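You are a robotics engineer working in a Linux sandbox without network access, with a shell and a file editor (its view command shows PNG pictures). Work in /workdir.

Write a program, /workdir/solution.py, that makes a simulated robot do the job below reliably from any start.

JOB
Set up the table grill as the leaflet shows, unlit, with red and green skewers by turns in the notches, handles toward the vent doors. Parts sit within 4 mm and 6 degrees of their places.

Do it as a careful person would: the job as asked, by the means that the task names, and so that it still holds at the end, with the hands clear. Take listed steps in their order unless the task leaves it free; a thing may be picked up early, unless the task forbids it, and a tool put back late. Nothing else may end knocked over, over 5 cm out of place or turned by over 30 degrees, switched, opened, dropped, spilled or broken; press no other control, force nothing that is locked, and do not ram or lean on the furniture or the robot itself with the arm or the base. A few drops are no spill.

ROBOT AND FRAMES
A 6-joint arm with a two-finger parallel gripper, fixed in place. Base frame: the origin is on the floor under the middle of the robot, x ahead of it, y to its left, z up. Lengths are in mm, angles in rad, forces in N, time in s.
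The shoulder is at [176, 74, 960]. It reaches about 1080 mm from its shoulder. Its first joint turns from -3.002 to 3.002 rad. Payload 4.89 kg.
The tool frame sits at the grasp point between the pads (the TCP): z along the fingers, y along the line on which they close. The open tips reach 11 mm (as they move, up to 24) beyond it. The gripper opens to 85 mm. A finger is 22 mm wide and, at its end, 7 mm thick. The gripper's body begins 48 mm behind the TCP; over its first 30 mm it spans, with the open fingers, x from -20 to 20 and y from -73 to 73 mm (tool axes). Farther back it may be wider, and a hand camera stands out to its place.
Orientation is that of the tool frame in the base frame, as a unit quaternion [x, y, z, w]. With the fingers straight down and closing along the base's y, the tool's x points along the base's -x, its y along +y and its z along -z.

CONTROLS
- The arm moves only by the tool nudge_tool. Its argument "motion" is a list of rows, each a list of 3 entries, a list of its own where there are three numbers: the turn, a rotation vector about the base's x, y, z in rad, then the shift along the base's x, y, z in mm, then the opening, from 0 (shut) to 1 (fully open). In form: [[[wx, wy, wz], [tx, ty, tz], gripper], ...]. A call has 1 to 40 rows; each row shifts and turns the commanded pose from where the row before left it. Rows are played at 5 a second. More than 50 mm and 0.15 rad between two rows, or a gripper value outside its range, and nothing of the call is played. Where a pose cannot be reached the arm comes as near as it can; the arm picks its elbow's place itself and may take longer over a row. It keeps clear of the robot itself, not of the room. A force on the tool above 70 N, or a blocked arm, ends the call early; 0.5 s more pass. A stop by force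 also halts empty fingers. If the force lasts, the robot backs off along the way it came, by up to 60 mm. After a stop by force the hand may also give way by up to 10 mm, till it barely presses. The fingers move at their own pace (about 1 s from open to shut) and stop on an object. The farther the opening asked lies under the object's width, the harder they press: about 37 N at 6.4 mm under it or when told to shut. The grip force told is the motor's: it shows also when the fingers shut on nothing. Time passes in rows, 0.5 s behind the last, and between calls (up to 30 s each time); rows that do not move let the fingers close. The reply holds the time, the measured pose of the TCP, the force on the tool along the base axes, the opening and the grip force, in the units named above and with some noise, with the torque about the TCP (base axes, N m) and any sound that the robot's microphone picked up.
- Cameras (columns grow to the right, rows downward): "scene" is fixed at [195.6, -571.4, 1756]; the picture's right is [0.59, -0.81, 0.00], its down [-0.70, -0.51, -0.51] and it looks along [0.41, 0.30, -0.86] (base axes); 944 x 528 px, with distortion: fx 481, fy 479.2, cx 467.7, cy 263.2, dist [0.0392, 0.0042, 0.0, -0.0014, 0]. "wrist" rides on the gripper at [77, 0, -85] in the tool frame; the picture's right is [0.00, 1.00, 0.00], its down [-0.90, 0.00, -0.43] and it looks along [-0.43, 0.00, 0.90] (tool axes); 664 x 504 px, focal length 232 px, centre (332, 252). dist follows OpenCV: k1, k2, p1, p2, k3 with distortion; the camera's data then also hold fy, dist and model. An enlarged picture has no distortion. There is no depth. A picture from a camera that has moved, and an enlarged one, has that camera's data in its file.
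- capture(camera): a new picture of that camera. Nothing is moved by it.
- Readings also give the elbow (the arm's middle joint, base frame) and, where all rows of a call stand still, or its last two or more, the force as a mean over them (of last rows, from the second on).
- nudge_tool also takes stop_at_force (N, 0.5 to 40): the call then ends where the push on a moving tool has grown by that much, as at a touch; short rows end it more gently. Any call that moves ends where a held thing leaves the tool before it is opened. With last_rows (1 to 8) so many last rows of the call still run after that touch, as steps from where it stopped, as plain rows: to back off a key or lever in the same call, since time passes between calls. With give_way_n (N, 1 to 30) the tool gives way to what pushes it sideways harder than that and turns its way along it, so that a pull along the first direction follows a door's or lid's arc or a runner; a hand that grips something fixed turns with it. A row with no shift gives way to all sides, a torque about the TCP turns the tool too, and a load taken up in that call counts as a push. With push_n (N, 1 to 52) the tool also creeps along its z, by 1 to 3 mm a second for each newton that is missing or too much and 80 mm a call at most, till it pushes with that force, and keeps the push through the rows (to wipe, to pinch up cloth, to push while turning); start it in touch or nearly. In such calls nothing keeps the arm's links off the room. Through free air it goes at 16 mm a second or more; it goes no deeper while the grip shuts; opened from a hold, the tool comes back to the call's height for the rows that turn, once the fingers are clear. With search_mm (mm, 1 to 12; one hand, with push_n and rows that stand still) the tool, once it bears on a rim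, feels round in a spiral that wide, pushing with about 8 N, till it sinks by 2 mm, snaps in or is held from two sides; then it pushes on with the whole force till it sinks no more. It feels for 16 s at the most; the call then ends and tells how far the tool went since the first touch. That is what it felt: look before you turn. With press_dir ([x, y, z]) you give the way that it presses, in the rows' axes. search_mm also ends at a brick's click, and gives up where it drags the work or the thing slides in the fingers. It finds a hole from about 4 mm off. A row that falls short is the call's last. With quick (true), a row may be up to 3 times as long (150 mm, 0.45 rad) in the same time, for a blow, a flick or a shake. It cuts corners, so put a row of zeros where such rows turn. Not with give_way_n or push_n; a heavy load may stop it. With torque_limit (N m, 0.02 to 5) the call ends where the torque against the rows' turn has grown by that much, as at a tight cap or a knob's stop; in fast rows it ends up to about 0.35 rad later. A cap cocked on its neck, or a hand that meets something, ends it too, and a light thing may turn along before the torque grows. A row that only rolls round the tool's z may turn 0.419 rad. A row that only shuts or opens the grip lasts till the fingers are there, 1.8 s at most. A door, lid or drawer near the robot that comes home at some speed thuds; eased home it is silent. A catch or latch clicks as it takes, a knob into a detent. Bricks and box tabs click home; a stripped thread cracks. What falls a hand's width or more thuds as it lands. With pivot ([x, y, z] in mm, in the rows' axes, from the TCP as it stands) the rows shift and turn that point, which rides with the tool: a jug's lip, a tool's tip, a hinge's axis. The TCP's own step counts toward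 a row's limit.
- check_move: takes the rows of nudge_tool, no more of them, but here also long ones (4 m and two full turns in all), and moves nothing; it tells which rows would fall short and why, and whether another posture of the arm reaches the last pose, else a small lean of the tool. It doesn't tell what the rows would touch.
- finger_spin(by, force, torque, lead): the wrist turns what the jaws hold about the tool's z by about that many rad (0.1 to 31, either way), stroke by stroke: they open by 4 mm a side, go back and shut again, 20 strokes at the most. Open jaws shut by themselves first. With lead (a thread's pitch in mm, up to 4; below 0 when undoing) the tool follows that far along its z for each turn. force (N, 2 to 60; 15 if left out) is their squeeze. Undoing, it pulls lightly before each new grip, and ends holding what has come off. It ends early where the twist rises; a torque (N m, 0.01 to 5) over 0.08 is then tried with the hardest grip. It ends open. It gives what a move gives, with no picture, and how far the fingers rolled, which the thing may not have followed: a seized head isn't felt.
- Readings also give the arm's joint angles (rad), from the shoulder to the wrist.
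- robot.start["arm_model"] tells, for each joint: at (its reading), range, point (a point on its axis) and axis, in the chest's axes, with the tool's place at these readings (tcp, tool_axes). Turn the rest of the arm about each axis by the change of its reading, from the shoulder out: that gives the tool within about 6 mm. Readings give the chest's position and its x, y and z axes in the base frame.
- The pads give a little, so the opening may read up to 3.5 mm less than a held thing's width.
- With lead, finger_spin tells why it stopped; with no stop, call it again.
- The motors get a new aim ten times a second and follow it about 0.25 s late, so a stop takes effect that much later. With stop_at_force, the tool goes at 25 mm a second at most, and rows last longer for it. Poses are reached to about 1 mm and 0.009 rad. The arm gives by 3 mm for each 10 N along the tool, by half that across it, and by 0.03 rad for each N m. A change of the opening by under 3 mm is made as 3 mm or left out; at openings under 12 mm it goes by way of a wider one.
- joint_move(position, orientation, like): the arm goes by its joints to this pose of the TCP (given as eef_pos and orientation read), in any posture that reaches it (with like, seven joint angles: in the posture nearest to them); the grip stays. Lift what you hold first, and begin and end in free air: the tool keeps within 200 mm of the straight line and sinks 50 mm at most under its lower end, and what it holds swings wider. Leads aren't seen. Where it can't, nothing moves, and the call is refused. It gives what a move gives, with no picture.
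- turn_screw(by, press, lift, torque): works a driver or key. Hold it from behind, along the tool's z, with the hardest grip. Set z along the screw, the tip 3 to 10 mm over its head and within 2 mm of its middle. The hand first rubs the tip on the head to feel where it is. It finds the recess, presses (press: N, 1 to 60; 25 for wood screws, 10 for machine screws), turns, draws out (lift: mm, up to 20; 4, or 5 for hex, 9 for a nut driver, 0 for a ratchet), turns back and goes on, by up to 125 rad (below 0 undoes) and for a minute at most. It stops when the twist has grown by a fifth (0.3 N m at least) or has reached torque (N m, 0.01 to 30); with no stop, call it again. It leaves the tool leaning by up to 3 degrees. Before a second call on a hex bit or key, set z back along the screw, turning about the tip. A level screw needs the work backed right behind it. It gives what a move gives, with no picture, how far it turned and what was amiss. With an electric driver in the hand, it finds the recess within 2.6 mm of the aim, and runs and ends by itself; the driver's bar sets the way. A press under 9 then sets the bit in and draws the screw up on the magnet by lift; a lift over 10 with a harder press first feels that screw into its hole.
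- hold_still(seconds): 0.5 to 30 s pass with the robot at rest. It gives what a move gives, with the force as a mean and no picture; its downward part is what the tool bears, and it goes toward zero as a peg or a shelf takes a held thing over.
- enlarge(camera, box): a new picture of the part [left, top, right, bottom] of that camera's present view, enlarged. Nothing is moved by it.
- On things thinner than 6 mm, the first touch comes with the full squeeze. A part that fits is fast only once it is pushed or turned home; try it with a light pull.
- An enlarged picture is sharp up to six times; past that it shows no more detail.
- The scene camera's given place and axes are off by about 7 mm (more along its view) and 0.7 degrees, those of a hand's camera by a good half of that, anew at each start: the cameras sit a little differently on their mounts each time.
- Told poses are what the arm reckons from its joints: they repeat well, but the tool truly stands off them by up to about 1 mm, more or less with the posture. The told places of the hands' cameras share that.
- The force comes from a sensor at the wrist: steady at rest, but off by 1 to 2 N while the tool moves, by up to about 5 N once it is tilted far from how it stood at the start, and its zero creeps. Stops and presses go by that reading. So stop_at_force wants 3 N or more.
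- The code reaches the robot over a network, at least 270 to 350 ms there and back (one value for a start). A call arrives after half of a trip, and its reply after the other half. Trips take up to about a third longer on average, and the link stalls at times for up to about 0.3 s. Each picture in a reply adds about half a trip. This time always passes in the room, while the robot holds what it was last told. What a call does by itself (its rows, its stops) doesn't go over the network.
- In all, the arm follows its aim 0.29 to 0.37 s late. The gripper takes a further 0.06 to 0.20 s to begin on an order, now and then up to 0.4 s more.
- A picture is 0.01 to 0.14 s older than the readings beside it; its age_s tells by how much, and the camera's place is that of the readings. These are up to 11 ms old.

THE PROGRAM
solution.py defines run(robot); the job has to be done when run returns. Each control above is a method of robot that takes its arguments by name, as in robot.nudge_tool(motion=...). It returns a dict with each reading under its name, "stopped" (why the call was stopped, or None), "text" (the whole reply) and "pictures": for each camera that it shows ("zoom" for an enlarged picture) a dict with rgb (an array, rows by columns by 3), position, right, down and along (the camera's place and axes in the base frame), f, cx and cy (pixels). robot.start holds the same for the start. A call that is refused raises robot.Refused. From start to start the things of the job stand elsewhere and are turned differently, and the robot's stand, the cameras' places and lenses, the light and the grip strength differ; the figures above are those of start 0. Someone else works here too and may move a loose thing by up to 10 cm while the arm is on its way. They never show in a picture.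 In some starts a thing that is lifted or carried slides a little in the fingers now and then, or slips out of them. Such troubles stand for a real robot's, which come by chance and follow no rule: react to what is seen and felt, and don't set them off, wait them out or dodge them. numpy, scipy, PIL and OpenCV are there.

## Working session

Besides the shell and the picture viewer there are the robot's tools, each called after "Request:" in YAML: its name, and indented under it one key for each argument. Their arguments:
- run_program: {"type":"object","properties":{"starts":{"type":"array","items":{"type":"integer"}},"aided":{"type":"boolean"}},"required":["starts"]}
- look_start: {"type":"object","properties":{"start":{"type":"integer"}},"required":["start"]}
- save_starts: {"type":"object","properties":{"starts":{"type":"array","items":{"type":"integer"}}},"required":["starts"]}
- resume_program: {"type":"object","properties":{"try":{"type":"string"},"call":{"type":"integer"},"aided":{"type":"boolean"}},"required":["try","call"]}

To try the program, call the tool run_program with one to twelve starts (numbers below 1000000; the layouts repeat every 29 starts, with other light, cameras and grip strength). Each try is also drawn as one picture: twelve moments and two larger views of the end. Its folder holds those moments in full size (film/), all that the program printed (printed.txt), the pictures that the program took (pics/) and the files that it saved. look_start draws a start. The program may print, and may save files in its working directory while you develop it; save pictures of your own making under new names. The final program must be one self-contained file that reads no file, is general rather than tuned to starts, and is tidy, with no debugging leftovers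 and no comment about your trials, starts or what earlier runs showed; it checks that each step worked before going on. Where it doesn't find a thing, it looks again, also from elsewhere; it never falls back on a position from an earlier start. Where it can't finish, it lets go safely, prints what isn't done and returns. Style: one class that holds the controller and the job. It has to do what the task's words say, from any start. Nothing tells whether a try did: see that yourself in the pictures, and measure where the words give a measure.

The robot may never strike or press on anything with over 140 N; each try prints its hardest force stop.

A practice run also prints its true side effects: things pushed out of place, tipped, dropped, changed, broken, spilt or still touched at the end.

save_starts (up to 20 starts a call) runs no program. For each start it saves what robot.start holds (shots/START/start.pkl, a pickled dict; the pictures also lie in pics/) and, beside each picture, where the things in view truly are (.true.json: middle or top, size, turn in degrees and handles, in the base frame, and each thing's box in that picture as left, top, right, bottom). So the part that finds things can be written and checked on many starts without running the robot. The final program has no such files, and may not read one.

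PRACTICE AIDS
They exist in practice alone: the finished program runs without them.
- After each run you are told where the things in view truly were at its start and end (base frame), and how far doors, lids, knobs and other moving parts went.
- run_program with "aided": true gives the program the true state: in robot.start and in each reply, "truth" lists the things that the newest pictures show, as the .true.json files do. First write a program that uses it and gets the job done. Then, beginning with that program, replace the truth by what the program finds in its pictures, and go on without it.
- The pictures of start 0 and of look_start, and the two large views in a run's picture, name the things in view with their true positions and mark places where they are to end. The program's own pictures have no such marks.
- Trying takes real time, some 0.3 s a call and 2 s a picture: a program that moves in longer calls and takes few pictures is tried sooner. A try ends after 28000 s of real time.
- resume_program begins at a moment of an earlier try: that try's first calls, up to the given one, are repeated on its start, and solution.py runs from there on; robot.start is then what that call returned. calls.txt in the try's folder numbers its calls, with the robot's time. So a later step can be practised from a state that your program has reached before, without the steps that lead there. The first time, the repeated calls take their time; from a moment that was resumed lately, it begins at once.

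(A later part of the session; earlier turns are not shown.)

```bash
cd /workdir; cat src/a_models.py
```

```text
"""Sets up the table grill as its leaflet shows.

Every part has a wire model that is found in the hand camera's pictures and fitted to their edges.
Grasps and paths are checked against the fitted models, tight fits are felt home, and each part is
looked at again once it is let go. Lengths are in mm; poses are 4x4 matrices in the base frame.
"""
import functools
import itertools
from types import SimpleNamespace as Record

import cv2
import numpy as np
from numpy.linalg import inv, norm
from scipy.spatial import ConvexHull
from scipy.spatial.transform import Rotation

UP = np.array([0.0, 0.0, 1.0])
SIDES = (-1, 1)


# ---------------------------------------------------------------- poses

def pose(axes=np.eye(3), place=(0, 0, 0)):
    result = np.eye(4)
    result[:3, :3], result[:3, 3] = axes, place
    return result


def shift(x=0.0, y=0.0, z=0.0):
    return pose(place=(x, y, z))


def twist(six):
    """The pose of a shift (mm) and a rotation vector (rad)."""
    return pose(cv2.Rodrigues(np.array(six[3:], float))[0], six[:3])


def turn(axis, degrees):
    return twist(np.r_[0, 0, 0, np.eye(3)["xyz".index(axis)] * np.radians(degrees)])


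def carry(frame, points):
    return np.asarray(points, float) @ frame[:3, :3].T + frame[:3, 3]


def spin(a, b):
    """The rotation vector that turns pose a into pose b."""
    return Rotation.from_matrix(b[:3, :3] @ a[:3, :3].T).as_rotvec()


def apart(a, b):
    """Millimetres and degrees between two poses."""
    cosine = ((a[:3, :3] * b[:3, :3]).sum() - 1) / 2
    return norm(a[:3, 3] - b[:3, 3]), np.degrees(np.arccos(np.clip(cosine, -1, 1)))


def slant(direction):
    """Degrees between a unit vector and the vertical."""
    return np.degrees(np.arccos(np.clip(direction[2], -1, 1)))


def heading(direction):
    return np.degrees(np.arctan2(direction[1], direction[0]))


def unit(vectors):
    return vectors / np.maximum(norm(vectors, axis=-1, keepdims=True), 1e-9)


DOWN = turn("y", 180)


# ---------------------------------------------------------------- convex bodies

def block(x0, x1, y0, y1, z0, z1):
    return np.array(list(itertools.product((x0, x1), (y0, y1), (z0, z1))), float)


def drum(radius, z0, z1, sides=16):
    angles = np.arange(sides) * 2 * np.pi / sides
    return np.array([(radius * np.cos(a), radius * np.sin(a), z) for z in (z0, z1) for a in angles])


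def solid(bodies):
    """The faces of some convex bodies, each given by its corners."""
    faces = [np.unique(ConvexHull(body).equations.round(5) + 0.0, axis=0) for body in bodies]
    return Record(planes=np.vstack(faces), first=np.cumsum([0] + [len(f) for f in faces[:-1]]))


def skin(bodies, step):
    """Points on the surface of some convex bodies."""
    points = []
    for body in bodies:
        for a, b, c in body[ConvexHull(body).simplices]:
            count = int(max(norm(a - b), norm(b - c), norm(c - a)) / step) + 1
            i, j = np.triu_indices(count + 1)
            points.append(a + np.outer(i, b - a) / count + np.outer(count - j, c - a) / count)
    points = np.vstack(points)
    keep = np.unique(np.round(points / (0.6 * step)), axis=0, return_index=True)[1]
    return np.vstack([points[keep], *bodies])


def depths(body, points):
    """How far each point is outside a solid (below 0: inside)."""
    heights = body.planes @ np.vstack([points.T, np.ones(len(points))])
    return np.min([rows.max(0) for rows in np.split(heights, body.first[1:])], axis=0)


def distance(a, b, into, most):
    """The least distance of model a, which stands at into in b's frame, from b, if it is under most."""
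    reach = np.abs(into[:3, :3]) @ a.half + b.half + most
    if (np.abs(carry(into, a.middle) - b.middle) > reach).any():
        return most
    for one, other, frame in ((a, b, into), (b, a, inv(into))):
        points = carry(frame, one.skin)
        near = points[(np.abs(points - other.middle) < other.half + most).all(1)]
        if not len(near):
            break
        most = min(most, depths(other.solid, near).min())
    return most


def hides(body, points, eye, slack):
    """Which of the points a solid, shrunk by slack, hides from the eye."""
    heights = points @ body.planes[:, :3].T + body.planes[:, 3] + slack
    rates = body.planes[:, :3] @ eye + body.planes[:, 3] + slack - heights
    times = -heights / np.where(np.abs(rates) < 1e-9, 1e-9, rates)
    enter = np.maximum.reduceat(np.where(rates <= -1e-9, times, 0), body.first, axis=1)
    leave = np.minimum.reduceat(np.where(rates > -1e-9, times, 1), body.first, axis=1)
    return (np.maximum(enter, 0) < np.minimum(leave, 1)).any(1)


# ---------------------------------------------------------------- wire models
# An edge point is a row: place, direction, and the radius of the rod whose outline it marks.

def line(a, b, step=5.0, radius=0.0):
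    a, b = np.array(a, float), np.array(b, float)
    count = max(2, int(norm(b - a) / step))
    places = a + np.outer((np.arange(count) + 0.75) / (count + 0.5), b - a)
    return np.c_[places, np.tile(unit(b - a), (count, 1)), np.full(count, radius)]


def rod(a, b, radius, step=5.0):
    return np.vstack([line(a, b, step, side * radius) for side in SIDES])


def loop(corners, step=5.0):
    return np.vstack([line(a, b, step) for a, b in zip(corners, np.roll(corners, 1, axis=0))])


def oblong(x0, x1, y0, y1, z, step=5.0):
    return loop([(x0, y0, z), (x1, y0, z), (x1, y1, z), (x0, y1, z)], step)


def cage(x0, x1, y0, y1, z0, z1, step=5.0):
    posts = [line((x, y, z0), (x, y, z1), step) for x in (x0, x1) for y in (y0, y1)]
    return np.vstack([oblong(x0, x1, y0, y1, z0, step), oblong(x0, x1, y0, y1, z1, step), *posts])


def hoop(frame, radius, count=32):
    a = np.arange(count) * 2 * np.pi / count
    outward, along = np.c_[np.cos(a), np.sin(a), 0 * a], np.c_[-np.sin(a), np.cos(a), 0 * a]
    return np.c_[carry(frame, radius * outward), along @ frame[:3, :3].T, 0 * a]


def patch(colour, xs, ys, zs):
    return [(colour, point) for point in itertools.product(xs, ys, zs)]


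def model(edges, bodies, spots=(), rests=(np.eye(4),), twins=(np.eye(4),), span=360, axle=None, skin_step=5.0):
    """rests: the ways it lies on a top; twins: turns that leave it as it is; span: its distinct yaws;
    axle: the axis of a thing that looks much the same from all round."""
    corners = np.vstack(bodies)
    middle = (corners.min(0) + corners.max(0)) / 2
    return Record(edges=np.vstack(edges), bodies=bodies, solid=solid(bodies), skin=skin(bodies, skin_step),
                  corners=corners, middle=middle, half=corners.max(0) - middle,
                  radius=norm(corners - middle, axis=1).max(),
                  colours=[c for c, _ in spots], spots=np.array([p for _, p in spots], float).reshape(-1, 3),
                  rests=rests, twins=twins, span=span, axle=axle)


def grounded(bodies, frame):
    """The pose in which some bodies, turned like this, rest on the origin."""
    corners = carry(frame, np.vstack(bodies))
    return shift(*-(corners.min(0) + corners.max(0))[:2] / 2, -corners[:, 2].min()) @ frame


HALF_TURN = (np.eye(4), turn("z", 180))
RIM = 110.0
MAT_THICKNESS = 8.0
NOTCHES = (-95, -57, -19, 19, 57, 95)


def grill_model():
    """Origin under the middle of the body, x along it, the vent doors toward -y."""
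    edges = [hoop(shift(0, 107.4, 85.7), 27.9), hoop(shift(0, 107.4, 85.7), 24.0)]
    bodies = [block(-135, 135, -77, 77, 0, 28), carry(shift(0, 107.4), drum(22, 61, 65.7))]
    for k in range(12):
        bodies.append(carry(shift(0, 107.4) @ turn("z", 30 * k), block(24.2, 27.5, -7, 7, 78, 85.7)))
    for s in SIDES:
        edges += [line((-110, s * 53.9, RIM), (110, s * 53.9, RIM), 7),
                  line((s * 110.3, -40, RIM), (s * 110.3, 40, RIM), 5)]
        bodies += [block(-135, 135, s * 54, s * 77, 0, RIM), block(s * 124.4, s * 135, -77, 77, 0, RIM),
                   block(s * 110.3, s * 135, -40, 40, 0, RIM), block(s * 110.3, s * 135, -77, 77, 0, 100),
                   block(s * 60 - 32.7, s * 60 + 32.7, -86.4, -76, 22, 26)]
        for z in (91.8, 81.9, 21.8):
            edges += [line((-118, s * 77.6, z), (118, s * 77.6, z), 12),
                      line((s * 135.7, -60, z), (s * 135.7, 60, z), 12)]
        for t in SIDES:
            lip, inner, outer = (s * 60 + t * x for x in (21.0, 29.0, 32.7))
            edges += [line((s * 119.9, t * 77.6, 25), (s * 119.9, t * 77.6, 80), 8),
                      line((s * 135.7, t * 62.2, 25), (s * 135.7, t * 62.2, 80), 8),
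                      oblong(s * 110.3, s * 124.2, t * 40, t * 53, RIM, 4)[3:],
                      line((outer, -86.4, 61.7), (outer, -78, 61.7), 3),
                      line((inner, -82.6, 61.7), (inner, -78, 61.7), 3),
                      line((lip, -82.6, 61.7), (inner, -82.6, 61.7), 3),
                      line((outer, -86.4, 25), (outer, -86.4, 60), 7),
                      line((lip, -86.4, 30), (lip, -86.4, 60), 7)]
            bodies += [block(inner, outer, -86.4, -76, 22, 61.7), block(lip, outer, -86.4, -82.6, 22, 61.7)]
    return model(edges, bodies, skin_step=20)


def rim_model():
    """The grill as it looks from afar."""
    edges = [oblong(-134.6, 134.6, -76.8, 76.8, 108, 10), oblong(-110.3, 110.3, -54, 54, RIM, 10),
             hoop(shift(0, 107.4, 85.7), 27.9, 16)]
    spots = patch("cream", range(-120, 121, 40), (-66, 66), [RIM]) + patch("cream", (-123, 123), (-25, 25), [RIM])
    return model(edges, [block(-134, 134, -76, 76, 0, 107)], spots + patch("dark", (-8, 8), (107, 118), [66]),
                 skin_step=40)


def pan_model():
    bodies = [block(-109, 109, -52, 52, 0, 2), block(-20, 20, -6, 6, 2, 20)]
    for s in SIDES:
        bodies += [block(-109, 109, s * 50.5, s * 52, 0, 22), block(s * 107.5, s * 109, -52, 52, 0, 22)]
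    edges = [oblong(-108.3, 108.3, -51.5, 51.5, 21.8), oblong(-19.6, 19.6, -5.6, 5.6, 19.7, 6)]
    return model(edges, bodies, twins=HALF_TURN, span=180, skin_step=7)


def grate_model():
    edges = [oblong(-5.7, 5.7, -19.8, 19.8, 22.5, 7)]
    for s, (z, step) in itertools.product(SIDES, ((4.7, 9), (0, 14))):
        edges += [line((s * 108.8, -51, z), (s * 108.8, 51, z), step),
                  line((-108, s * 51.8, z), (108, s * 51.8, z), 2 * step)]
    for k, s, t in itertools.product(range(-6, 7), SIDES, SIDES):
        edges.append(line((k * 14.57 + s * 3.1, t * 6, 4.7), (k * 14.57 + s * 3.1, t * 42, 4.7), 18))
    edges.append([(14.57 * (k + 0.5), y, 4.7, 1, 0, 0, 0) for y in (-44, -4, 4, 44) for k in range(-7, 7)])
    spots = patch("dark", range(-90, 91, 45), (-48, 0, 48), [5]) + patch("dark", (-105, 105), (-25, 25), [5])
    return model(edges, [block(-109, 109, -52, 52, 0, 5), block(-6, 6, -20, 20, 5, 23)], spots,
                 twins=HALF_TURN, span=180, skin_step=7)


def log_model():
    body = drum(15.5, -40, 40, 6)[:, [2, 0, 1]]
    edges = [loop(body[:6]), loop(body[6:])] + [line(a, b) for a, b in zip(body[:6], body[6:])]
    spots = patch("dark", (-33, -11, 11, 33), (-11, 11), [7.8]) + patch("dark", (-33, 0, 33), [0], [13.4])
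    twins = [half @ turn("x", 60 * k) for half in HALF_TURN for k in range(6)]
    return model(edges, [body], spots, [shift(z=13.4)], twins, 180, axle=0)


DOOR = [block(-28, 28, -1.5, 1.5, 0, 54), block(-8, 8, -21.5, -1.5, 39.7, 52)]
ON_KNOB, ON_BACK = (grounded(DOOR, turn("x", degrees)) for degrees in (62, -90))


def door_model():
    """Origin in the middle of the plate's lower edge, the knob toward -y."""
    edges = [cage(-27.9, 27.9, -1.3, 1.3, 0.1, 53.8, 4), cage(-7.4, 7.4, -21, -1.5, 40, 51.8, 5)]
    for x, y in itertools.product((-12, 0, 12), (-1.5, 1.5)):
        edges.append(loop([(x - 2.4, y, 11), (x + 2.4, y, 11), (x + 2.4, y, 27.8), (x - 2.4, y, 27.8)], 5))
    spots = patch("brass", (-21, 21), (-1.5, 1.5), (6, 20, 34, 48)) + patch("brass", (-8, 8), [1.5], (35, 47))
    spots += patch("knob", (-4, 4), [-21.5], (43, 49)) + patch("knob", (-4, 4), (-9, -17), [52])
    leaning = [turn("x", degrees) for degrees in (52, 73, 90, 103, -68)]
    leaning += [turn("y", side * degrees) @ turn("x", 90) for side in SIDES for degrees in (30, 48)]
    return model(edges, DOOR, spots, [ON_KNOB, ON_BACK, np.eye(4), *(grounded(DOOR, lean) for lean in leaning)],
                 skin_step=4)


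def rail_model():
    ends = [-124] + [x + s * 6.7 for x in NOTCHES for s in SIDES] + [124]
    edges = [oblong(a, b, -6, 6, 22, 4) for a, b in zip(ends[::2], ends[1::2])]
    edges += [oblong(-124, 124, -6, 6, 0, 16)] + [line((x, y, 0), (x, y, 22)) for x in (-124, 124) for y in (-6, 6)]
    edges += [line((x, y, 13), (x + s * 6.7, y, 22)) for x in NOTCHES for s in SIDES for y in (-6, 6)]
    bodies = [block(-124, 124, -6, 6, 0, 13)] + [block(a, b, -6, 6, 0, 22) for a, b in zip(ends[::2], ends[1::2])]
    rests = [grounded(bodies, turn("x", degrees)) for degrees in (0, 90, 180, -90)]
    return model(edges, bodies, rests=rests, twins=HALF_TURN, span=180)


def notch_model():
    """What tells a rail's top from its underside."""
    edges = [line((x + s * 6.7, -5, 22), (x + s * 6.7, 5, 22), 2) for x in NOTCHES for s in SIDES]
    return model(edges, [block(-124, 124, -6, 6, 0, 22)], skin_step=200)


def pot_model():
    edges = [hoop(shift(z=52), 20.2), hoop(shift(z=51.5), 22.4, 16), hoop(shift(z=2.5), 22.1, 24),
             rod((0, 0, 4), (0, 0, 50), 22.5, 4)]
    spots = [("brown", p) for p in drum(21.3, 52, 52, 8)[:8]] + [("brown", p) for p in drum(22.5, 22, 40, 8)]
    return model(edges, [drum(22.8, 0, 52)], spots, [np.eye(4), shift(0, 6, -2) @ turn("x", 16)],
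                 [turn("z", a) for a in range(0, 360, 15)], axle=2)


def skewer_model(colour):
    """Origin in the middle of the food, the tip toward +y."""
    edges = [oblong(-4.35, 4.35, -113.6, -81.3, 0.7, 3), rod((0, -80, 0), (0, -33, 0), 1.4),
             rod((0, 34, 0), (0, 60, 0), 0.7)]
    bodies = [block(-4.35, 4.35, -113.6, -81.3, -1.2, 1.2), block(-0.7, 0.7, -82, 71, -0.7, 0.7)]
    spots = patch("wood", [0], (-108, -98, -88), [1.2])
    for y, tint in ((-21.6, colour), (0, "red"), (21.6, colour)):
        if tint == "red":
            edges.append(cage(-10.2, 10.2, y - 10.2, y + 10.2, -9.3, 9.3))
            bodies.append(block(-10.3, 10.3, y - 10.3, y + 10.3, -9.6, 9.6))
        else:
            edges += [hoop(shift(x, y) @ turn("y", 90), 9.6, 12) for x in (-10.7, 10.7)]
            edges.append(rod((-10, y, 0), (10, y, 0), 9.8))
            bodies.append(carry(shift(y=y) @ turn("y", 90), drum(9.8, -10.8, 10.8, 8)))
        spots += patch(tint, (-5, 5), (y - 4, y + 4), [9.6]) + patch(tint, [-9.9], (y - 3, y + 3), [4])
    leaning = [grounded(bodies, turn("x", side * degrees)) for side in SIDES for degrees in (33, 50)]
    rests = [shift(z=10), shift(z=10.4) @ turn("y", 90), *leaning]
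    return model(edges, bodies, spots, rests, (np.eye(4), turn("y", 180)), axle=1)


def mat_model():
    """The heat board with its two slotted stands for the doors."""
    edges, bodies = [oblong(-440, 440, -165, 165, -1, 30)], [block(-440, 440, -165, 165, -MAT_THICKNESS, 0)]
    for x in (-385, -295):
        edges.append(oblong(x - 32.5, x + 32.5, -131.2, -120.8, 22, 8))
        bodies += [block(x - 33, x + 33, -126 + s * 2, -126 + s * 5.5, 0, 22) for s in SIDES]
    spots = patch("grey", range(-425, 426, 85), (-155, 155), [0]) + patch("wood", (-455, 455), (-100, 0, 100), [-8])
    shape = model(edges, bodies, spots, skin_step=200)
    shape.skin = skin(bodies[1:], 6)
    return shape


def leaflet_model():
    """Origin in the middle of the sheet's lower edge."""
    sheet = turn("x", -38)
    corners = carry(sheet, [(-210, 0, 297), (-210, 0, 0), (210, 0, 0), (210, 0, 297)])
    edges = [line(corners[1], corners[2], 10)] + [line(carry(sheet, (x, 0, 0)), carry(sheet, (x, 0, 70)))
                                                  for x in (-210, 210)]
    spots = [("white", p) for p in carry(sheet, [(x, 0, 16) for x in range(-190, 191, 38)])]
    spots += patch("wood", range(-190, 191, 76), [-12], [0])
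    return model(edges, [np.vstack([corners, [(-210, 200, 0), (210, 200, 0)]])], spots,
                 [shift(z=-MAT_THICKNESS)], skin_step=200)


MODELS = {"grill": grill_model(), "rim": rim_model(), "mat": mat_model(), "leaflet": leaflet_model(),
          "fire grate": grate_model(), "ash pan": pan_model(), "rail": rail_model(), "notches": notch_model(),
          "green skewer": skewer_model("green"), "red skewer": skewer_model("red"),
          "log": log_model(), "vent door": door_model(), "glaze pot": pot_model()}


def alike(kind, other):
    """Whether two kinds differ in their colour at the most."""
    return kind.split()[-1] == other.split()[-1]


# ---------------------------------------------------------------- the hand

FULL_OPENING = 85.0
CAMERA = shift(77, 0, -85) @ turn("y", -25.5) @ turn("z", 90)


def tip_reach(width):
    """How far the finger tips stand beyond the TCP at this opening."""
    return np.sqrt(57.5 ** 2 - (width / 2 - 5.5) ** 2) - 33.0


def link(a, b, radius, half_depth):
    """A finger link between two pivots (y, z) of the tool frame."""
    ends = drum(radius, -half_depth, half_depth, 8)[:, [2, 0, 1]]
    return np.vstack([ends + (0, *a), ends + (0, *b)])


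@functools.lru_cache(maxsize=None)
def hand_model(width):
    y, tip = width / 2, tip_reach(width)
    swing = 0.8 * (1 - width / FULL_OPENING)
    knuckle = (30.6 + 31.7 * np.cos(swing - 0.12), -83.5 + 31.7 * np.sin(swing - 0.12))
    elbow, root = (y + 24.3, tip - 50.5), (y + 7.5, tip - 44.5)
    finger = [np.vstack([block(-11, 11, y, y + 6.7, tip - 37.5, tip - 3), block(-8, 8, y, y + 6.7, tip - 3, tip)]),
              np.vstack([block(-7.5, 7.5, y, y + 11.5, tip - 6, tip - 7),
                         block(-7.5, 7.5, y, y + 13.5, tip - 12, tip - 43)]),
              link(root, elbow, 6.3, 13.5), link(elbow, knuckle, 6.3, 13.5), link(root, (13.2, -77.5), 6.5, 19.5)]
    fingers = [body * (1, s, 1) for body in finger for s in SIDES]
    palm = [np.vstack([block(-19, 19, -22, 22, -48, -49), block(-19, 19, -42, 42, -75, -100)]),
            drum(39, -200, -100), block(-56, -33, -22, 22, -122, -82), block(38, 76, -6, 6, -126, -100),
            carry(CAMERA, block(-16, 16, -16, 16, -29, 1))]
    points = np.vstack([skin(fingers[:4], 4), skin(fingers[4:], 7), skin(palm, 12)])
    middle = (points.min(0) + points.max(0)) / 2
    return Record(bodies=fingers + palm[:1], cover=solid(fingers + palm[:1]), solid=solid(fingers + palm),
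                  skin=points, corners=np.vstack(fingers + palm), middle=middle, half=points.max(0) - middle)


# ---------------------------------------------------------------- the arm

UPPER_ARM, FOREARM, SIDESTEP, WRIST_LINK, HAND_LENGTH, WRIST_RADIUS = 425.0, 392.0, 134.0, 100.0, 242.0, 62.0


def posture(tool, shoulder):
    """The arm's pan, bend and roll and the wrist joints' places at a pose; None if it is out of reach."""
    x, y, z = tool[:3, :3].T
    wrist = tool[:3, 3] - HAND_LENGTH * z - shoulder
    radius = np.hypot(*wrist[:2])
    if radius < 2 * SIDESTEP:
        return None
    pan = np.arctan2(wrist[1], wrist[0]) - np.arcsin(SIDESTEP / radius)
    ahead, aside = np.array([np.cos(pan), np.sin(pan), 0]), np.array([-np.sin(pan), np.cos(pan), 0])
    axis = ahead * z[2] - UP * (ahead @ z)
    axis /= max(np.sqrt(axis @ axis), 1e-9)
    joint = wrist + WRIST_LINK * axis
    cosine = ((joint @ ahead) ** 2 + joint[2] ** 2 - UPPER_ARM ** 2 - FOREARM ** 2) / (2 * UPPER_ARM * FOREARM)
    bend, roll = np.arccos(min(max(cosine, -1), 1)), np.arctan2(-axis @ y, axis @ x)
    if not 0.28 < bend < 2.68 or max(abs(roll), abs(pan)) > 2.88 or abs(aside @ z) > 0.85:
        return None
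    return Record(pan=pan, bend=bend, roll=roll, joints=shoulder + np.array([wrist, joint, joint - SIDESTEP * aside]))


def crossings(start, goal):
    """Ways between two poses on which a level thing stays level, the shorter turn first."""
    x, y, z, w = Rotation.from_matrix(goal[:3, :3] @ start[:3, :3].T).as_quat()
    yaw = (np.degrees(2 * np.arctan2(z, w)) + 180) % 360 - 180
    tilt, step = spin(start, turn("z", -yaw) @ goal), goal[:3, 3] - start[:3, 3]
    for timing, degrees in itertools.product((1, 3, 1 / 3), (yaw, yaw - np.copysign(360, yaw))):
        count = int(max(norm(step) / 40, (abs(degrees) + np.degrees(norm(tilt))) / 7.5) * max(timing, 1 / timing)) + 2
        shares = [(t ** max(1, 1 / timing), t ** max(1, timing)) for t in np.linspace(0, 1, count)]
        yield [pose((turn("z", degrees * turned) @ twist(np.r_[0, 0, 0, tilt * turned]) @ start)[:3, :3],
                    start[:3, 3] + moved * step) for moved, turned in shares]


def raised(frame, height):
    return shift(z=height) @ frame


# ---------------------------------------------------------------- grips and seats

def pinches(width, centres, yaws=(0, 180), leans=(0,), reaches=(5,), rolls=(0,), best_lean=0, cost=0.0, gentle=False,
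            feel=0.0, axes=np.eye(4)):
    """Tool poses in a part's frame, the tips so far past a centre, and up to feel deeper if nothing is in the way.
    A rolled grip turns the part as it shuts."""
    grips = []
    for (rank, centre), yaw, lean, reach, roll in itertools.product(enumerate(centres), yaws, leans, reaches, rolls):
        frame = axes @ shift(*centre) @ turn("z", yaw) @ turn("y", lean)
        hand = DOWN @ shift(z=reach - tip_reach(width))
        price = cost + 0.3 * rank + 0.03 * abs(lean - best_lean) + 0.15 * (reaches[0] - reach) + 0.1 * abs(roll)
        grips.append(Record(taken=frame @ turn("x", roll) @ hand, held=frame @ hand, width=width, gentle=gentle,
                            feel=feel, cost=price))
    return grips


def knob_grips(leans):
    return [grip for s in SIDES for grip in pinches(16, [(0, -15.5, 46)], [s * 90], [-s * lean for lean in leans],
                                                    (6, 4, 2), best_lean=-s * 32)]


def edge_grips(width, axes):
    """Grips across a door's plate, from its back."""
    return [grip for s, (reaches, extras) in itertools.product(SIDES, (((8, 5.5), {}), ((3,), {"cost": 1.5, "feel": 3})))
            for grip in pinches(width, [(0, 0, z) for z in (42, 32, 37, 47, 24, 14)], [s * 90],
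                                [s * lean for lean in (15, 25, 35, 45, 60, 75, 90, 110)], reaches, best_lean=s * 30,
                                axes=axes, **extras)]


LEANS = (0, -10, 10, -20, 20, -30, 30, -40, 40)
ROLLS = (0, -8, 8, -14, 14, -20, 20)
SKEWER_GRIPS = pinches(9, [(0, -95, 0), (0, -102, 0)], (90, -90), (*LEANS, -50, 50), (5, 3.5), gentle=True)
GRIPS = {
    "ash pan": (pinches(12, [(0, 0, 12)], (0, 180), LEANS, (6.5, 4.5, 2.5))
                + pinches(40, [(0, 0, 12)], (90, -90), LEANS, (6.5, 4.5, 2.5), cost=1.0)),
    "fire grate": (pinches(12, [(0, 0, 15)], (90, -90), LEANS, (6.5, 4.5, 2.5))
                   + pinches(40, [(0, 0, 15)], (0, 180), LEANS, (6.5, 4.5, 2.5), cost=1.0)),
    "log": (pinches(31, [(0, 0, 0), (-12, 0, 0), (12, 0, 0)], (0, 180), LEANS[:7], (8.5,))
            + pinches(80, [(0, 0, 0)], (90, -90), LEANS, cost=2.0)),
    "vent door": knob_grips((12, 20, 28, 35, 42, 50, 58)),
    "rail": pinches(12, [(x, 0, 16) for x in (0, -38, 38)], (0, 180), LEANS[:5], (4.5, 2.5), ROLLS),
    "glaze pot": pinches(46, [(0, 0, 40)], range(0, 360, 30), LEANS[:5], (14, 8)),
    "red skewer": SKEWER_GRIPS, "green skewer": SKEWER_GRIPS}
UPTURNED_RAIL_GRIPS = pinches(12, [(x, 0, -6) for x in (0, -38, 38)], (0, 180), LEANS[:5], (4.5, 2.5), ROLLS,
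                              axes=turn("x", 180))
TOPPLED_RAIL_GRIPS = [grip for s in SIDES for grip in pinches(
    22, [(x, -11 * s, 0) for x in (-38, 38)], (0, 180), LEANS[:5], (2.5, 1, -0.5), ROLLS, axes=turn("x", -90 * s))]
TOPPLED_SKEWER_GRIPS = [grip for s in SIDES for grip in pinches(
    19, [(0, 0, 0)], (90, -90), LEANS[:5], (-3,), gentle=True, axes=turn("y", 90 * s))]
SQUARE_KNOB_GRIPS = knob_grips((75, 90))
QUARTERS = [shift(z=27) @ turn("y", degrees) @ shift(z=-27) for degrees in (0, 90, 180, 270)]
EDGE_GRIPS = [edge_grips(width, axes) for width, axes in zip((56, 54, 56, 54), QUARTERS)]
LOG_NIPS = [grip for roll in (0, -7, 7, -14, 14, -21, 21) for width, above in ((24, 6), (21, 9)) for grip in pinches(
    width, [(0, 0, 0)], reaches=(-above,), cost=0.05 * abs(roll) + 0.2 * above, axes=turn("x", roll))]


PUSHER = 4


def sweeps(skewer):
    """Paths of the narrow fingers that swing a skewer round by its handle or its tip, each with its pose after it."""
    axis = skewer.frame[:3, 1]
    flat = shift(*skewer.frame[:3, 3]) @ turn("z", heading(axis) - 90) @ turn("x", 90 - slant(axis))
    levers = [(-97, 0, 15)] + [(60, pivot, 11) for pivot in (0, 16, 32)]
    for (lever, pivot, touch), side, degrees, yaw, lean in itertools.product(
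            levers, SIDES, (25, 35, 45), (0, 180), LEANS[:5]):
        poses = [flat @ shift(y=pivot) @ turn("z", angle) @ shift(y=-pivot)
                 for angle in np.linspace(0, -np.sign(lever) * side * degrees, 6)]
        fingers = turn("z", yaw) @ turn("y", lean) @ DOWN @ shift(z=-tip_reach(PUSHER))
        path = [frame @ shift(-side * gap, lever, -5.5) @ fingers for frame, gap in zip(poses, np.linspace(20, touch, 6))]
        yield Record(path=path, landed=poses[-1], cost=0.02 * (abs(lean) + degrees + pivot) + 3 * (lever > 0))


def pushes(thing, ground):
    """Straight paths of the narrow fingers that push a thing along a top, each with its pose after it."""
    shape = thing.shape
    x, y, _ = carry(thing.frame, shape.middle)
    floor = carry(thing.frame, shape.corners)[:, 2].min()
    for z, course, yaw in itertools.product({floor, max(floor, ground)}, range(0, 360, 20), (0, 90, 180, 270)):
        way = turn("z", course)[:3, 0]
        tools = [shift(*(x, y, z + 4) - back * way) @ turn("z", course + yaw) @ DOWN @ shift(z=-tip_reach(PUSHER))
                 for back in np.arange(shape.radius + 24, 0, -3)]
        free = list(itertools.takewhile(
            lambda tool: distance(hand_model(PUSHER), shape, inv(thing.frame) @ tool, 5) > 4, tools))
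        for length in (16, 26) if 0 < len(free) < len(tools) else ():
            path = [shift(*a * way) @ free[-1] for a in np.linspace(0, length + 5, 6)]
            yield Record(path=path, landed=shift(*length * way) @ thing.frame, cost=0.02 * length + (yaw % 180 == 0))


def stage(kind, seat, mouth, tight=False, standoff=0.0, lifts=(0,), margins=(5, 3, 2)):
    """A part's seat in the grill. Its fit begins so far above it, it comes down at a standoff in y,
    and it may be let go at one of the lifts, the fingers opening by one of the margins."""
    return Record(kind=kind, seat=seat, mouth=mouth, tight=tight, standoff=standoff, lifts=lifts, margins=margins)


BASE = [stage("ash pan", shift(z=28), 82, True, lifts=(0, 2.5, 5)),
        stage("fire grate", shift(z=50), 60, True, lifts=(0, 2.5, 5))]
FUEL = [stage("log", shift(x, y, 68.5), 55, lifts=(11,), margins=(0.6,))
        for y in (20.3, -20.3) for x in (-58, 58)]
TRIM = [*[stage("vent door", shift(x, -80.2, 25.5) @ turn("x", 1), 36.5, True, -10) for x in (-60, 60)],
        *[stage("rail", shift(0, y, 100), 10, True) for y in (46.5, -46.5)],
        stage("glaze pot", shift(0, 107.4, 65.7), 20, True, 6),
        *[stage(("red skewer", "green skewer")[k % 2], shift(x, 0, 115), 14) for k, x in enumerate(NOTCHES)]]
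STEPS = BASE + FUEL + TRIM
```

```bash
cd /workdir; sed -n 1,420p src/c_job.py
```

```text
# ---------------------------------------------------------------- the job

CRUISE, SKIM = RIM + 42, 75.0
WORKPLACE = (-570, 540, -270, 270)
HIDEOUTS = [Record(middle=(-340, -140, 25), outlooks=((-50, 30, 280), (0, 45, 280), (50, 30, 280)),
                   area=(-440, -240, -200, -80), floors=(0,)),
            Record(middle=(0, 0, 80), outlooks=((-60, 15, 300), (0, 0, 300), (60, 15, 300)),
                   area=(-190, 190, -130, 150), floors=(0, 55, 82, RIM, RIM + 12))]
NUDGES = [(0, 0), (0, -0.8), (0, 0.8), (0.8, 0), (-0.8, 0)]
ASCENT = (0, 12, 30, 60, 90, 120)
GOES = 12


class GrillJob:
    """Controls the arm and works through the leaflet. A setback raises RuntimeError and the step starts anew."""

    def __init__(self, robot):
        self.robot = robot
        start = robot.start
        self.shoulder = np.array(start["chest position"], float) + start["arm_model"]["point"][0]
        self.lens = make_view(start["pictures"]["wrist"])
        self.mount, self.biases = np.eye(4), [np.zeros(3)]
        self.opening = FULL_OPENING
        self.grill = self.held = None
        self.grill_moved = False
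        self.things, self.failed, self.barred, self.doubts = [], [], [], []
        self.side = 0
        self.note(start)

    # ------------------------------------------------------------ moving

    def note(self, reply):
        self.reading = np.array(reply["eef_pos"], float)
        self.tool = pose(Rotation.from_quat(reply["orientation"]).as_matrix(),
                         self.reading + np.mean(self.biases, axis=0))
        self.width, self.squeeze = reply["gripper_width"], reply["gripper_force"]
        return reply.get("stopped") or reply.get("out of reach, approached as far as the arm can")

    def rows(self, path, pace, arc=0.14):
        """Rows from the tool's pose along a path of poses, of pace mm and arc rad at the most."""
        rows = []
        for a, b in zip([self.tool, *path], path):
            turned, moved = spin(a, b), b[:3, 3] - a[:3, 3]
            count = int(max(norm(turned) / arc, norm(moved) / pace)) + 1
            rows += [[(turned / count).tolist(), (moved / count).tolist(), self.opening / FULL_OPENING]] * count
        return rows

    def play(self, rows, **options):
        """Plays rows; tells why they were stopped, if they were."""
        for first in range(0, len(rows), 40):
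            stopped = self.note(self.robot.nudge_tool(motion=rows[first:first + 40], **options))
            if self.held and (self.width < self.held.grip.width - 5 or self.squeeze < 1):
                kind, self.held = self.held.thing.kind, None
                raise RuntimeError(f"the {kind} slipped out of the fingers")
            if stopped:
                return stopped
        return None

    def move(self, *path, pace=45.0):
        stopped = self.play(self.rows([*path, path[-1]], pace))
        if not stopped and apart(self.tool, path[-1])[0] > 3:
            stopped = self.play(self.rows([path[-1]] * 2, pace))
        if stopped or apart(self.tool, path[-1])[0] > 8:
            raise RuntimeError(f"the arm didn't get there ({stopped})")

    def set_jaws(self, opening):
        self.opening = float(np.clip(opening, 0, FULL_OPENING))
        self.play(self.rows([self.tool] * 2, 1))

    def settle(self, goal, tolerance, point=(0, 0, 0)):
        """Moves to a pose near by, until a point of the tool frame is that close to its place."""
        for _ in range(5):
            miss = carry(goal, point) - carry(self.tool, point)
            if norm(miss[:2]) < tolerance and abs(miss[2]) < 1.5 and apart(goal, self.tool)[1] < 0.6 * tolerance:
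                return
            self.move(goal, pace=20)

    def lower(self, *legs, force=6.0):
        """Goes straight down by legs of (mm, mm a row) until it touches; tells whether it did."""
        rows = [row for depth, pace in legs if abs(depth) > 0.2
                for row in self.rows([raised(self.tool, -depth)], pace)]
        return bool(self.play(rows, stop_at_force=force))

    def headroom(self, points):
        """How far points must rise to pass over the loose parts and, where they are near it, the grill."""
        if self.grill is None:
            return 0.0
        x, y, z = carry(inv(self.grill), points).T
        beside = np.hypot(np.maximum(np.abs(x) - 140, 0), np.maximum(np.abs(y - 10) - 130, 0))
        return (np.interp(beside, (40, 110), (CRUISE, SKIM)) - z).max()

    def route(self, start, goal, held=None):
        """Poses that lead over everything from start to goal, or None."""
        hand = hand_model(round(held.grip.width if held else FULL_OPENING))
        loads = [(hand, np.eye(4))] + ([(held.thing.shape, held.frame)] if held else [])
        points = np.vstack([carry(frame, np.vstack([body.corners, body.skin[::8]])) for body, frame in loads])
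        tall = [thing for thing in self.things if thing.kind == "leaflet"]
        for extra, way in itertools.product((0, 70), crossings(start, goal)):
            way = [raised(p, max(0, extra + self.headroom(carry(p, points)))) for p in way]
            if all(self.wrist_room(p) > 0 for p in way[1:]) and \
                    all(self.gap(body, p @ frame, tall) > 12 for p in way[1::2] for body, frame in loads):
                return way
        return None

    def way_to(self, goal, height=0.0):
        """A way up, across and down to so high over a pose, or None. The robot is asked whether it can follow it
        down to that pose without meeting itself; if not, the pose is barred."""
        above, refused = raised(goal, height), False
        hubs = [] if self.grill is None else [self.grill @ shift(0, -60, CRUISE + 90) @ turn("z", 90) @ DOWN]
        for stops in ([self.tool, above], *([self.tool, hub, above] for hub in hubs)):
            legs = [self.route(a, b, self.held) for a, b in zip(stops, stops[1:])]
            if None not in legs:
                way = [p for leg in legs for p in leg]
                rows = self.rows([*way[:-1:len(way) // 36 + 1], way[-1], above, goal], np.inf, np.inf)
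                refused = self.robot.check_move(motion=rows).get("would fall short")
                if not refused:
                    return [way[0], *way, way[-1], above]
        if refused:
            self.barred.append(posture(goal, self.shoulder))
        return None

    def travel(self, goal, height):
        way = self.way_to(goal, height)
        if way is None:
            raise RuntimeError("no way leads there")
        self.move(*way, pace=20 if self.held and self.held.thing.kind == "glaze pot" else 42)

    def hover(self, goal):
        """Goes to the least height over a pose down to which the open hand stays clear."""
        tight = [height for height in range(50, 200, 15)
                 if self.gap(hand_model(FULL_OPENING), raised(goal, height), self.things) < 8]
        self.travel(goal, max(tight, default=50) + 15)

    # ------------------------------------------------------------ room to move

    def stance(self, tool, height):
        """The arm's posture at a pose from which it must be able to rise so far; None if out of reach or barred."""
        arm = posture(tool, self.shoulder)
        if arm and all(norm(arm.joints[2] - other.joints[2]) > 40 for other in filter(None, self.barred)):
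            return posture(raised(tool, height), self.shoulder) and arm
        return None

    def gap(self, body, frame, things):
        """The least distance between a body at this pose and the things, up to 15 mm."""
        least = 15.0
        for thing in things:
            if least > 0:
                least = distance(body, thing.shape, inv(thing.frame) @ frame, least)
        return least

    def wrist_room(self, tool):
        """How far the wrist stays from the table, the grill and the leaflet; below 0 out of reach."""
        arm = posture(tool, self.shoulder)
        if arm is None or self.grill is None:
            return -1.0 if arm is None else np.inf
        return min([arm.joints[:, 2].min() - self.grill[2, 3]] + [
            depths(thing.shape.solid, carry(inv(thing.frame), arm.joints)).min()
            for thing in self.things if thing.kind in ("grill", "leaflet")]) - WRIST_RADIUS - 10

    def room(self, tool, opening, things):
        """How far the hand and the wrist stay from the table and the things; below 0 out of reach."""
        hand, wrist = hand_model(round(opening)), self.wrist_room(tool)
        if wrist < 0:
            return wrist
        above_table = carry(tool, hand.corners)[:, 2].min() - self.grill[2, 3] + MAT_THICKNESS
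        return min(wrist, above_table, self.gap(hand, tool, things))

    def parts(self):
        return [thing for thing in self.things if thing.kind in GRIPS]

    def others(self, *left_out):
        return [thing for thing in self.things if not any(thing is other for other in left_out)]

    def missing(self):
        """For each kind, how many parts have no known place."""
        return {kind: sum(s.kind == kind for s in STEPS) - sum(t.kind == kind for t in self.things) for kind in GRIPS}

    # ------------------------------------------------------------ looking

    def photo(self, points):
        """A picture of the hand camera, enlarged to these points."""
        size = np.array(self.lens.rgb.shape[1::-1], float)
        self.lens.camera = self.tool @ CAMERA @ self.mount
        pixels = np.clip(project(self.lens, points), 0, size)
        half = size / 2 * np.clip(((np.ptp(pixels, axis=0) + 24) / size).max(), 0.2, 1)
        middle = np.clip((pixels.min(0) + pixels.max(0)) / 2, half, size - half)
        if half[0] > 0.45 * size[0]:
            picture = self.robot.capture(camera="wrist")["pictures"]["wrist"]
        else:
            box = np.r_[middle - half, middle + half].round().astype(int).tolist()
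            picture = self.robot.enlarge(camera="wrist", box=box)["pictures"]["zoom"]
        view = make_view(picture, self.mount, self.width)
        self.biases = [*self.biases[-7:], view.tool[:3, 3] - self.reading]
        self.tool = view.tool.copy()
        return view

    def look(self, target, radius, away, side=0, zenith=15):
        """Looks at a place from the robot's side, or so many degrees round from it."""
        toward = heading(self.shoulder - target) + side
        choices = itertools.product((0, -15, 15, -30, 30, -60, 60), (0, 12, -12, 24, 36), (1, 0.85, 1.2))
        for round_by, more, scale in sorted(choices, key=lambda c: abs(c[0]) / 3 + abs(c[1]) + 60 * abs(c[2] - 1)):
            eye = shift(*target) @ turn("z", toward + round_by) @ turn("y", zenith + more) @ shift(z=away * scale)
            tool = eye @ turn("z", -90) @ turn("x", 180) @ inv(CAMERA)
            free = self.stance(tool, 10) and (self.grill is None or self.room(tool, FULL_OPENING, self.things) > 14)
            way = free and self.way_to(tool)
            if way:
                self.move(*way, pace=42)
                if self.opening < FULL_OPENING:
                    self.set_jaws(FULL_OPENING)
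                return self.photo(carry(eye, block(-radius, radius, -radius, radius, 0, 0) - away * scale * UP))
        raise RuntimeError("found no place to look from")

    def look_round(self, grill, outlooks, radius=150, middle=(0, 0, 80)):
        """Looks from outlooks of (degrees round from the grill's front, degrees from above, distance)."""
        target = carry(grill, middle)
        front = heading(-grill[:3, 1]) - heading(self.shoulder - target)
        return [self.look(target, radius, away, front + side, zenith) for side, zenith, away in outlooks]

    def covers(self, *left_out):
        return [(thing.shape.solid, thing.frame, 0.3) for thing in self.others(*left_out) if thing.kind != "leaflet"]

    def record(self, kind, frame):
        return Record(kind=kind, shape=MODELS[kind], frame=frame, step=None, sure=False, score=1.0)

    def find_grill(self):
        """Finds the grill from afar, looking again from elsewhere while that fails."""
        picture = self.robot.start["pictures"]["scene"]
        for attempt in range(4):
            chart = make_chart([make_view(picture)], np.eye(4), (0, 1100, -1000, 1000), 6)
            guess = sweep(MODELS["rim"], chart, attempt // 2 + 1, (710, 750, 790))[-1].frame
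            target = np.r_[guess[:2, 3], 860]
            if self.measure_grill(target):
                return
            self.look(carry(turn("z", (-45, 45)[attempt % 2]), target), 260, 400)
            picture = self.robot.capture(camera="scene")["pictures"]["scene"]
        raise RuntimeError("didn't find the grill")

    def measure_grill(self, target):
        """Fits the grill near a place, and the hand camera's mount with it; tells whether it is there."""
        views = [self.look(target, 260, 400, side, 20) for side in (-35, 35)]
        chart = make_chart(views, shift(*target[:2]), (-120, 120, -120, 120), 4, margin=160)
        grill = sweep(MODELS["rim"], chart, 1, range(674, 830, 8))[0].frame
        grill = refine(MODELS["rim"], grill, views, [], (9, 9, 9, 1e-3, 1e-3, 5), (9, 6, 4, 3))
        views += self.look_round(grill, ((75, 25, 300), (0, 55, 270), (-75, 25, 300), (0, 0, 300)))
        grill, mount = calibrate(views, grill, self.mount, (9, 9, 7, 5, 4, 3, 2, 1.5, 1, 1))
        if agreement(MODELS["grill"], grill, views[2:], []) < 0.5:
            return False
        placed = [thing for thing in self.things if thing.step]
        for thing in placed:
            thing.frame = grill @ inv(self.grill) @ thing.frame
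        self.grill, self.mount, self.things = grill, mount, [self.record("grill", grill), *placed]
        return True

    def sight_grill(self, views, covers):
        """Where the grill stands as seen from these views, which takes out the arm's own error."""
        return refine(MODELS["grill"], self.grill, views, covers, (1, 1, 0.4, 0.03, 0.03, 0.25), (2.5, 1.5, 1, 1))

    def outlines(self):
        return [(thing.shape.bodies, thing.frame) for thing in self.things if thing.kind in ("grill", "leaflet")]

    def survey(self):
        """Looks the whole workplace over and finds what is not yet in its seat."""
        self.take_stock([self.look(carry(self.grill, (x, -10, 0)), 290, 430, self.side, zenith)
                         for x, zenith in ((380, 4), (170, 22), (-40, 4), (-250, 22), (-400, 10))])

    def take_stock(self, views):
        self.things = [thing for thing in self.things if thing.step or thing.kind not in GRIPS]
        for kind, area in (("mat", (-120, 120, -120, 120)), ("leaflet", (-450, 450, 170, 450))):
            if not any(thing.kind == kind for thing in self.things):
                chart = make_chart(views, self.grill, area, 6, self.outlines(), 480)
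                frame = sweep(MODELS[kind], chart, 1)[0].frame
                frame = refine(MODELS[kind], frame, views, self.covers(), (9, 9, 0.1, 0.01, 0.01, 3), (12, 8, 5, 3, 2))
                self.things.append(self.record(kind, frame))
        chart = make_chart(views, self.grill, WORKPLACE, 2.5, self.outlines())
        for thing in self.detect(chart, self.missing(), (0, -MAT_THICKNESS), self.parts(), 0.3 if self.side else 0.42):
            thing.sure = self.level(thing) and thing.score > 0.5
            self.things.append(thing)

    def search(self, kind, hideout):
        """Looks for lost parts of a kind where the survey shows little: in the doors' stands or at the grill."""
        views = self.look_round(self.grill, hideout.outlooks, 200, hideout.middle)
        chart = make_chart(views, self.grill, hideout.area, 2.5)
        known = [thing for thing in self.things if alike(thing.kind, kind)]
        for thing in self.detect(chart, {kind: self.missing()[kind]}, hideout.floors, known, 0.36 if self.side else 0.45):
            x, _, z = carry(inv(self.grill) @ thing.frame, thing.shape.corners).T
            if z.min() < 25 or np.abs(x).min() < 125:
                self.things.append(thing)

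    def detect(self, chart, wanted, floors, known, least):
        """Up to so many things of each kind that the chart shows besides the known ones, the surest first."""
        def best(limit):
            found = []
            for thing in sorted(guesses, key=lambda guess: -guess.score):
                if thing.score > limit and sum(other.kind == thing.kind for other in found) < wanted[thing.kind] \
                        and not any(overlap(thing, other) for other in known + found):
                    found.append(thing)
            return found

        guesses, covers = [], self.covers()
        for kind in [kind for kind in MODELS if wanted.get(kind)]:
            shape = MODELS[kind]
            for guess in sweep(shape, chart, wanted[kind] + 2, floors, 2 + len(shape.rests), known + best(0.62)):
                frame = refine(shape, guess.frame, chart.views, covers, (4, 4, 5, 8, 8, 6), (5, 3, 2, 1.5, 1))
                thing = self.record(kind, frame)
                thing.score = guess.score ** 0.25 * self.merit(shape, frame, chart.views, covers) ** 0.75
                thing.score *= self.footing(thing)
                guesses.append(thing)
        return best(least)

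    def level(self, thing):
        """Lays a thing's pose flat on the board if it is all but so; tells whether it is."""
        shape = thing.shape
        frame = max((thing.frame @ twin for twin in shape.twins), key=lambda twin: twin[2, 2] - 1e-3 * twin[0, 0])
        thing.frame, rest = frame, shape.rests[0]
        flat = shift(*frame[:2, 3], self.grill[2, 3]) @ turn("z", heading(frame[:3, 0])) @ rest
        if thing.kind == "vent door" or norm(carry(flat, shape.corners) - carry(frame, shape.corners), axis=1).max() > 5:
            return False
        thing.frame = flat
        return True

    def merit(self, shape, frame, views, covers):
        """The pictures' agreement with a pose, less where the thing would reach into the table.
        A rail is taken for upturned only if no notches show on its top."""
        sunk = self.grill[2, 3] - MAT_THICKNESS - carry(frame, shape.corners)[:, 2].min()
        score = agreement(shape, frame, views, covers) * np.interp(sunk, (2, 8), (1, 0.3))
        if shape is not MODELS["rail"] or abs(frame[2, 2]) < 0.7:
            return score
        if frame[2, 2] < 0:
            return 0.78 * score
        return score * np.interp(agreement(MODELS["notches"], frame, views, covers), (0, 0.15), (0.55, 1))

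    def footing(self, thing):
        """1 for a thing that rests on something, less if it would hover or reach into the grill."""
        height = carry(thing.frame, thing.shape.corners)[:, 2].min() - self.grill[2, 3] + MAT_THICKNESS
        hover = min(height, self.gap(thing.shape, thing.frame, self.things))
        clash = -self.gap(thing.shape, thing.frame, self.things[:1])
        return np.interp(max(hover, clash), (5, 9), (1, 0.4))

    def fits(self, thing, views, starts, spread, axes=None):
        """Fits from several start poses, the first of which is the likeliest; the best comes first."""
        covers = self.covers(thing)
        fits = [self.record(thing.kind, refine(thing.shape, start, views, covers, spread, axes=axes)) for start in starts]
        for fit in fits:
            fit.score = self.merit(thing.shape, fit.frame, views, covers)
        return sorted(fits, key=lambda fit: -fit.score - 0.04 * (fit is fits[0]))

    def locate(self, thing):
        """Fits a thing anew from two sides, and gives those views; forgets it if it isn't there."""
        shape = thing.shape
        for _ in range(3):
            middle = carry(thing.frame, shape.middle)
            views = [self.look(middle, shape.radius + 45, 150 + shape.radius, self.side + side, 25) for side in (-45, 45)]
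            self.things = self.others(thing)
            taken = [other for other in self.parts() if alike(other.kind, thing.kind) or not other.step]
            x, y, _ = carry(inv(self.grill), middle)
            chart = make_chart(views, self.grill, (x - 110, x + 110, y - 110, y + 110), 2.0)
            floors = {0, -MAT_THICKNESS, max(0, round(carry(inv(self.grill) @ thing.frame, shape.corners)[:, 2].min()))}
            starts = [thing.frame] + [guess.frame for guess in sweep(shape, chart, 3, floors, 10, taken)]
            fits = [fit for fit in self.fits(thing, views, starts, (4, 4, 4, 8, 8, 6))
                    if fit.score * self.footing(fit) > 0.36
                    and not any(overlap(fit, other) for other in taken if alike(other.kind, thing.kind))]
            if not fits:
                raise RuntimeError(f"the {thing.kind} isn't where it was")
            best = next((fit for fit in fits if fit.score > 0.45 and overlap(fit, thing)), fits[0])
            thing.frame, thing.score = best.frame, best.score
            self.things.append(thing)
            if norm(carry(thing.frame, shape.middle) - middle) < 20:
                break
        self.level(thing)
        thing.sure = True
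        return views

    def seated(self, thing, step, views, most=2.8):
        """Whether the pictures show a thing within so many mm of a step's seat, and turned as little."""
        grill = self.sight_grill(views, self.covers())
        seat = nearest_twin(thing.shape, grill @ step.seat, thing.frame)
        starts = [seat] + [seat @ shift(*5.0 * side * way) for way in np.eye(3)[:2] for side in SIDES]
        lean = 2 if step.kind == "vent door" else 0.1
        fit = self.fits(thing, views, starts, (3, 3, 0.1 + lean / 4, lean, 0.1, 3), pose(grill[:3, :3], seat[:3, 3]))[0]
        if len(views) > 1:
            fit = self.fits(thing, views, [fit.frame, raised(seat, 5), thing.frame], (2, 2, 1, 1, 1, 2))[0]
        mm, degrees = offset(thing.shape, fit.frame, seat)
        thing.frame, thing.score = self.grill @ inv(grill) @ fit.frame, fit.score
        thing.step = step if fit.score > 0.3 and mm < most and degrees < most + 1.8 else None
        return thing.step is not None

    # ------------------------------------------------------------ planning

    def leeway(self, tool, width, things, margins, heights):
        """The opening that leaves the most room on the way up from a pose, and that room."""
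        best = Record(room=0.0, opening=None)
        for margin in margins:
            opening, room = min(width + 2 * margin, FULL_OPENING), max(margin, 2.0)
            for height in heights:
                if room > best.room:
                    room = min(room, self.room(raised(tool, height), opening, things))
            if room > best.room:
                best = Record(room=room, opening=opening)
        return best

    def strain(self, tool, height):
        """The cost of a pose from which the tool must be able to rise so far; it grows near the joints' limits."""
        arm = self.stance(tool, height)
        if arm is None or slant(-tool[:3, 2]) > 72:
            return np.inf
        excess = np.abs([arm.pan, arm.bend - 1.5, arm.roll]) - (1.8, 0.9, 2.6)
        return 0.25 * abs(arm.roll) + np.maximum(excess, 0) @ (12, 5, 3)

    def plan(self, thing, grips, goals, others):
        """The cheapest grip that takes a thing and lets it go at one of the goals, or None."""
        @functools.lru_cache(maxsize=None)
        def entry(index):
            grip = grips[index]
            tool = thing.frame @ grip.taken
            way = self.leeway(tool, grip.width, others, (10, 7, 4.5, 3), ASCENT)
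            if way.room > 1:
                hand = hand_model(round(way.opening))
                way.room = min(way.room, self.room(tool, grip.width, others) + 1,
```

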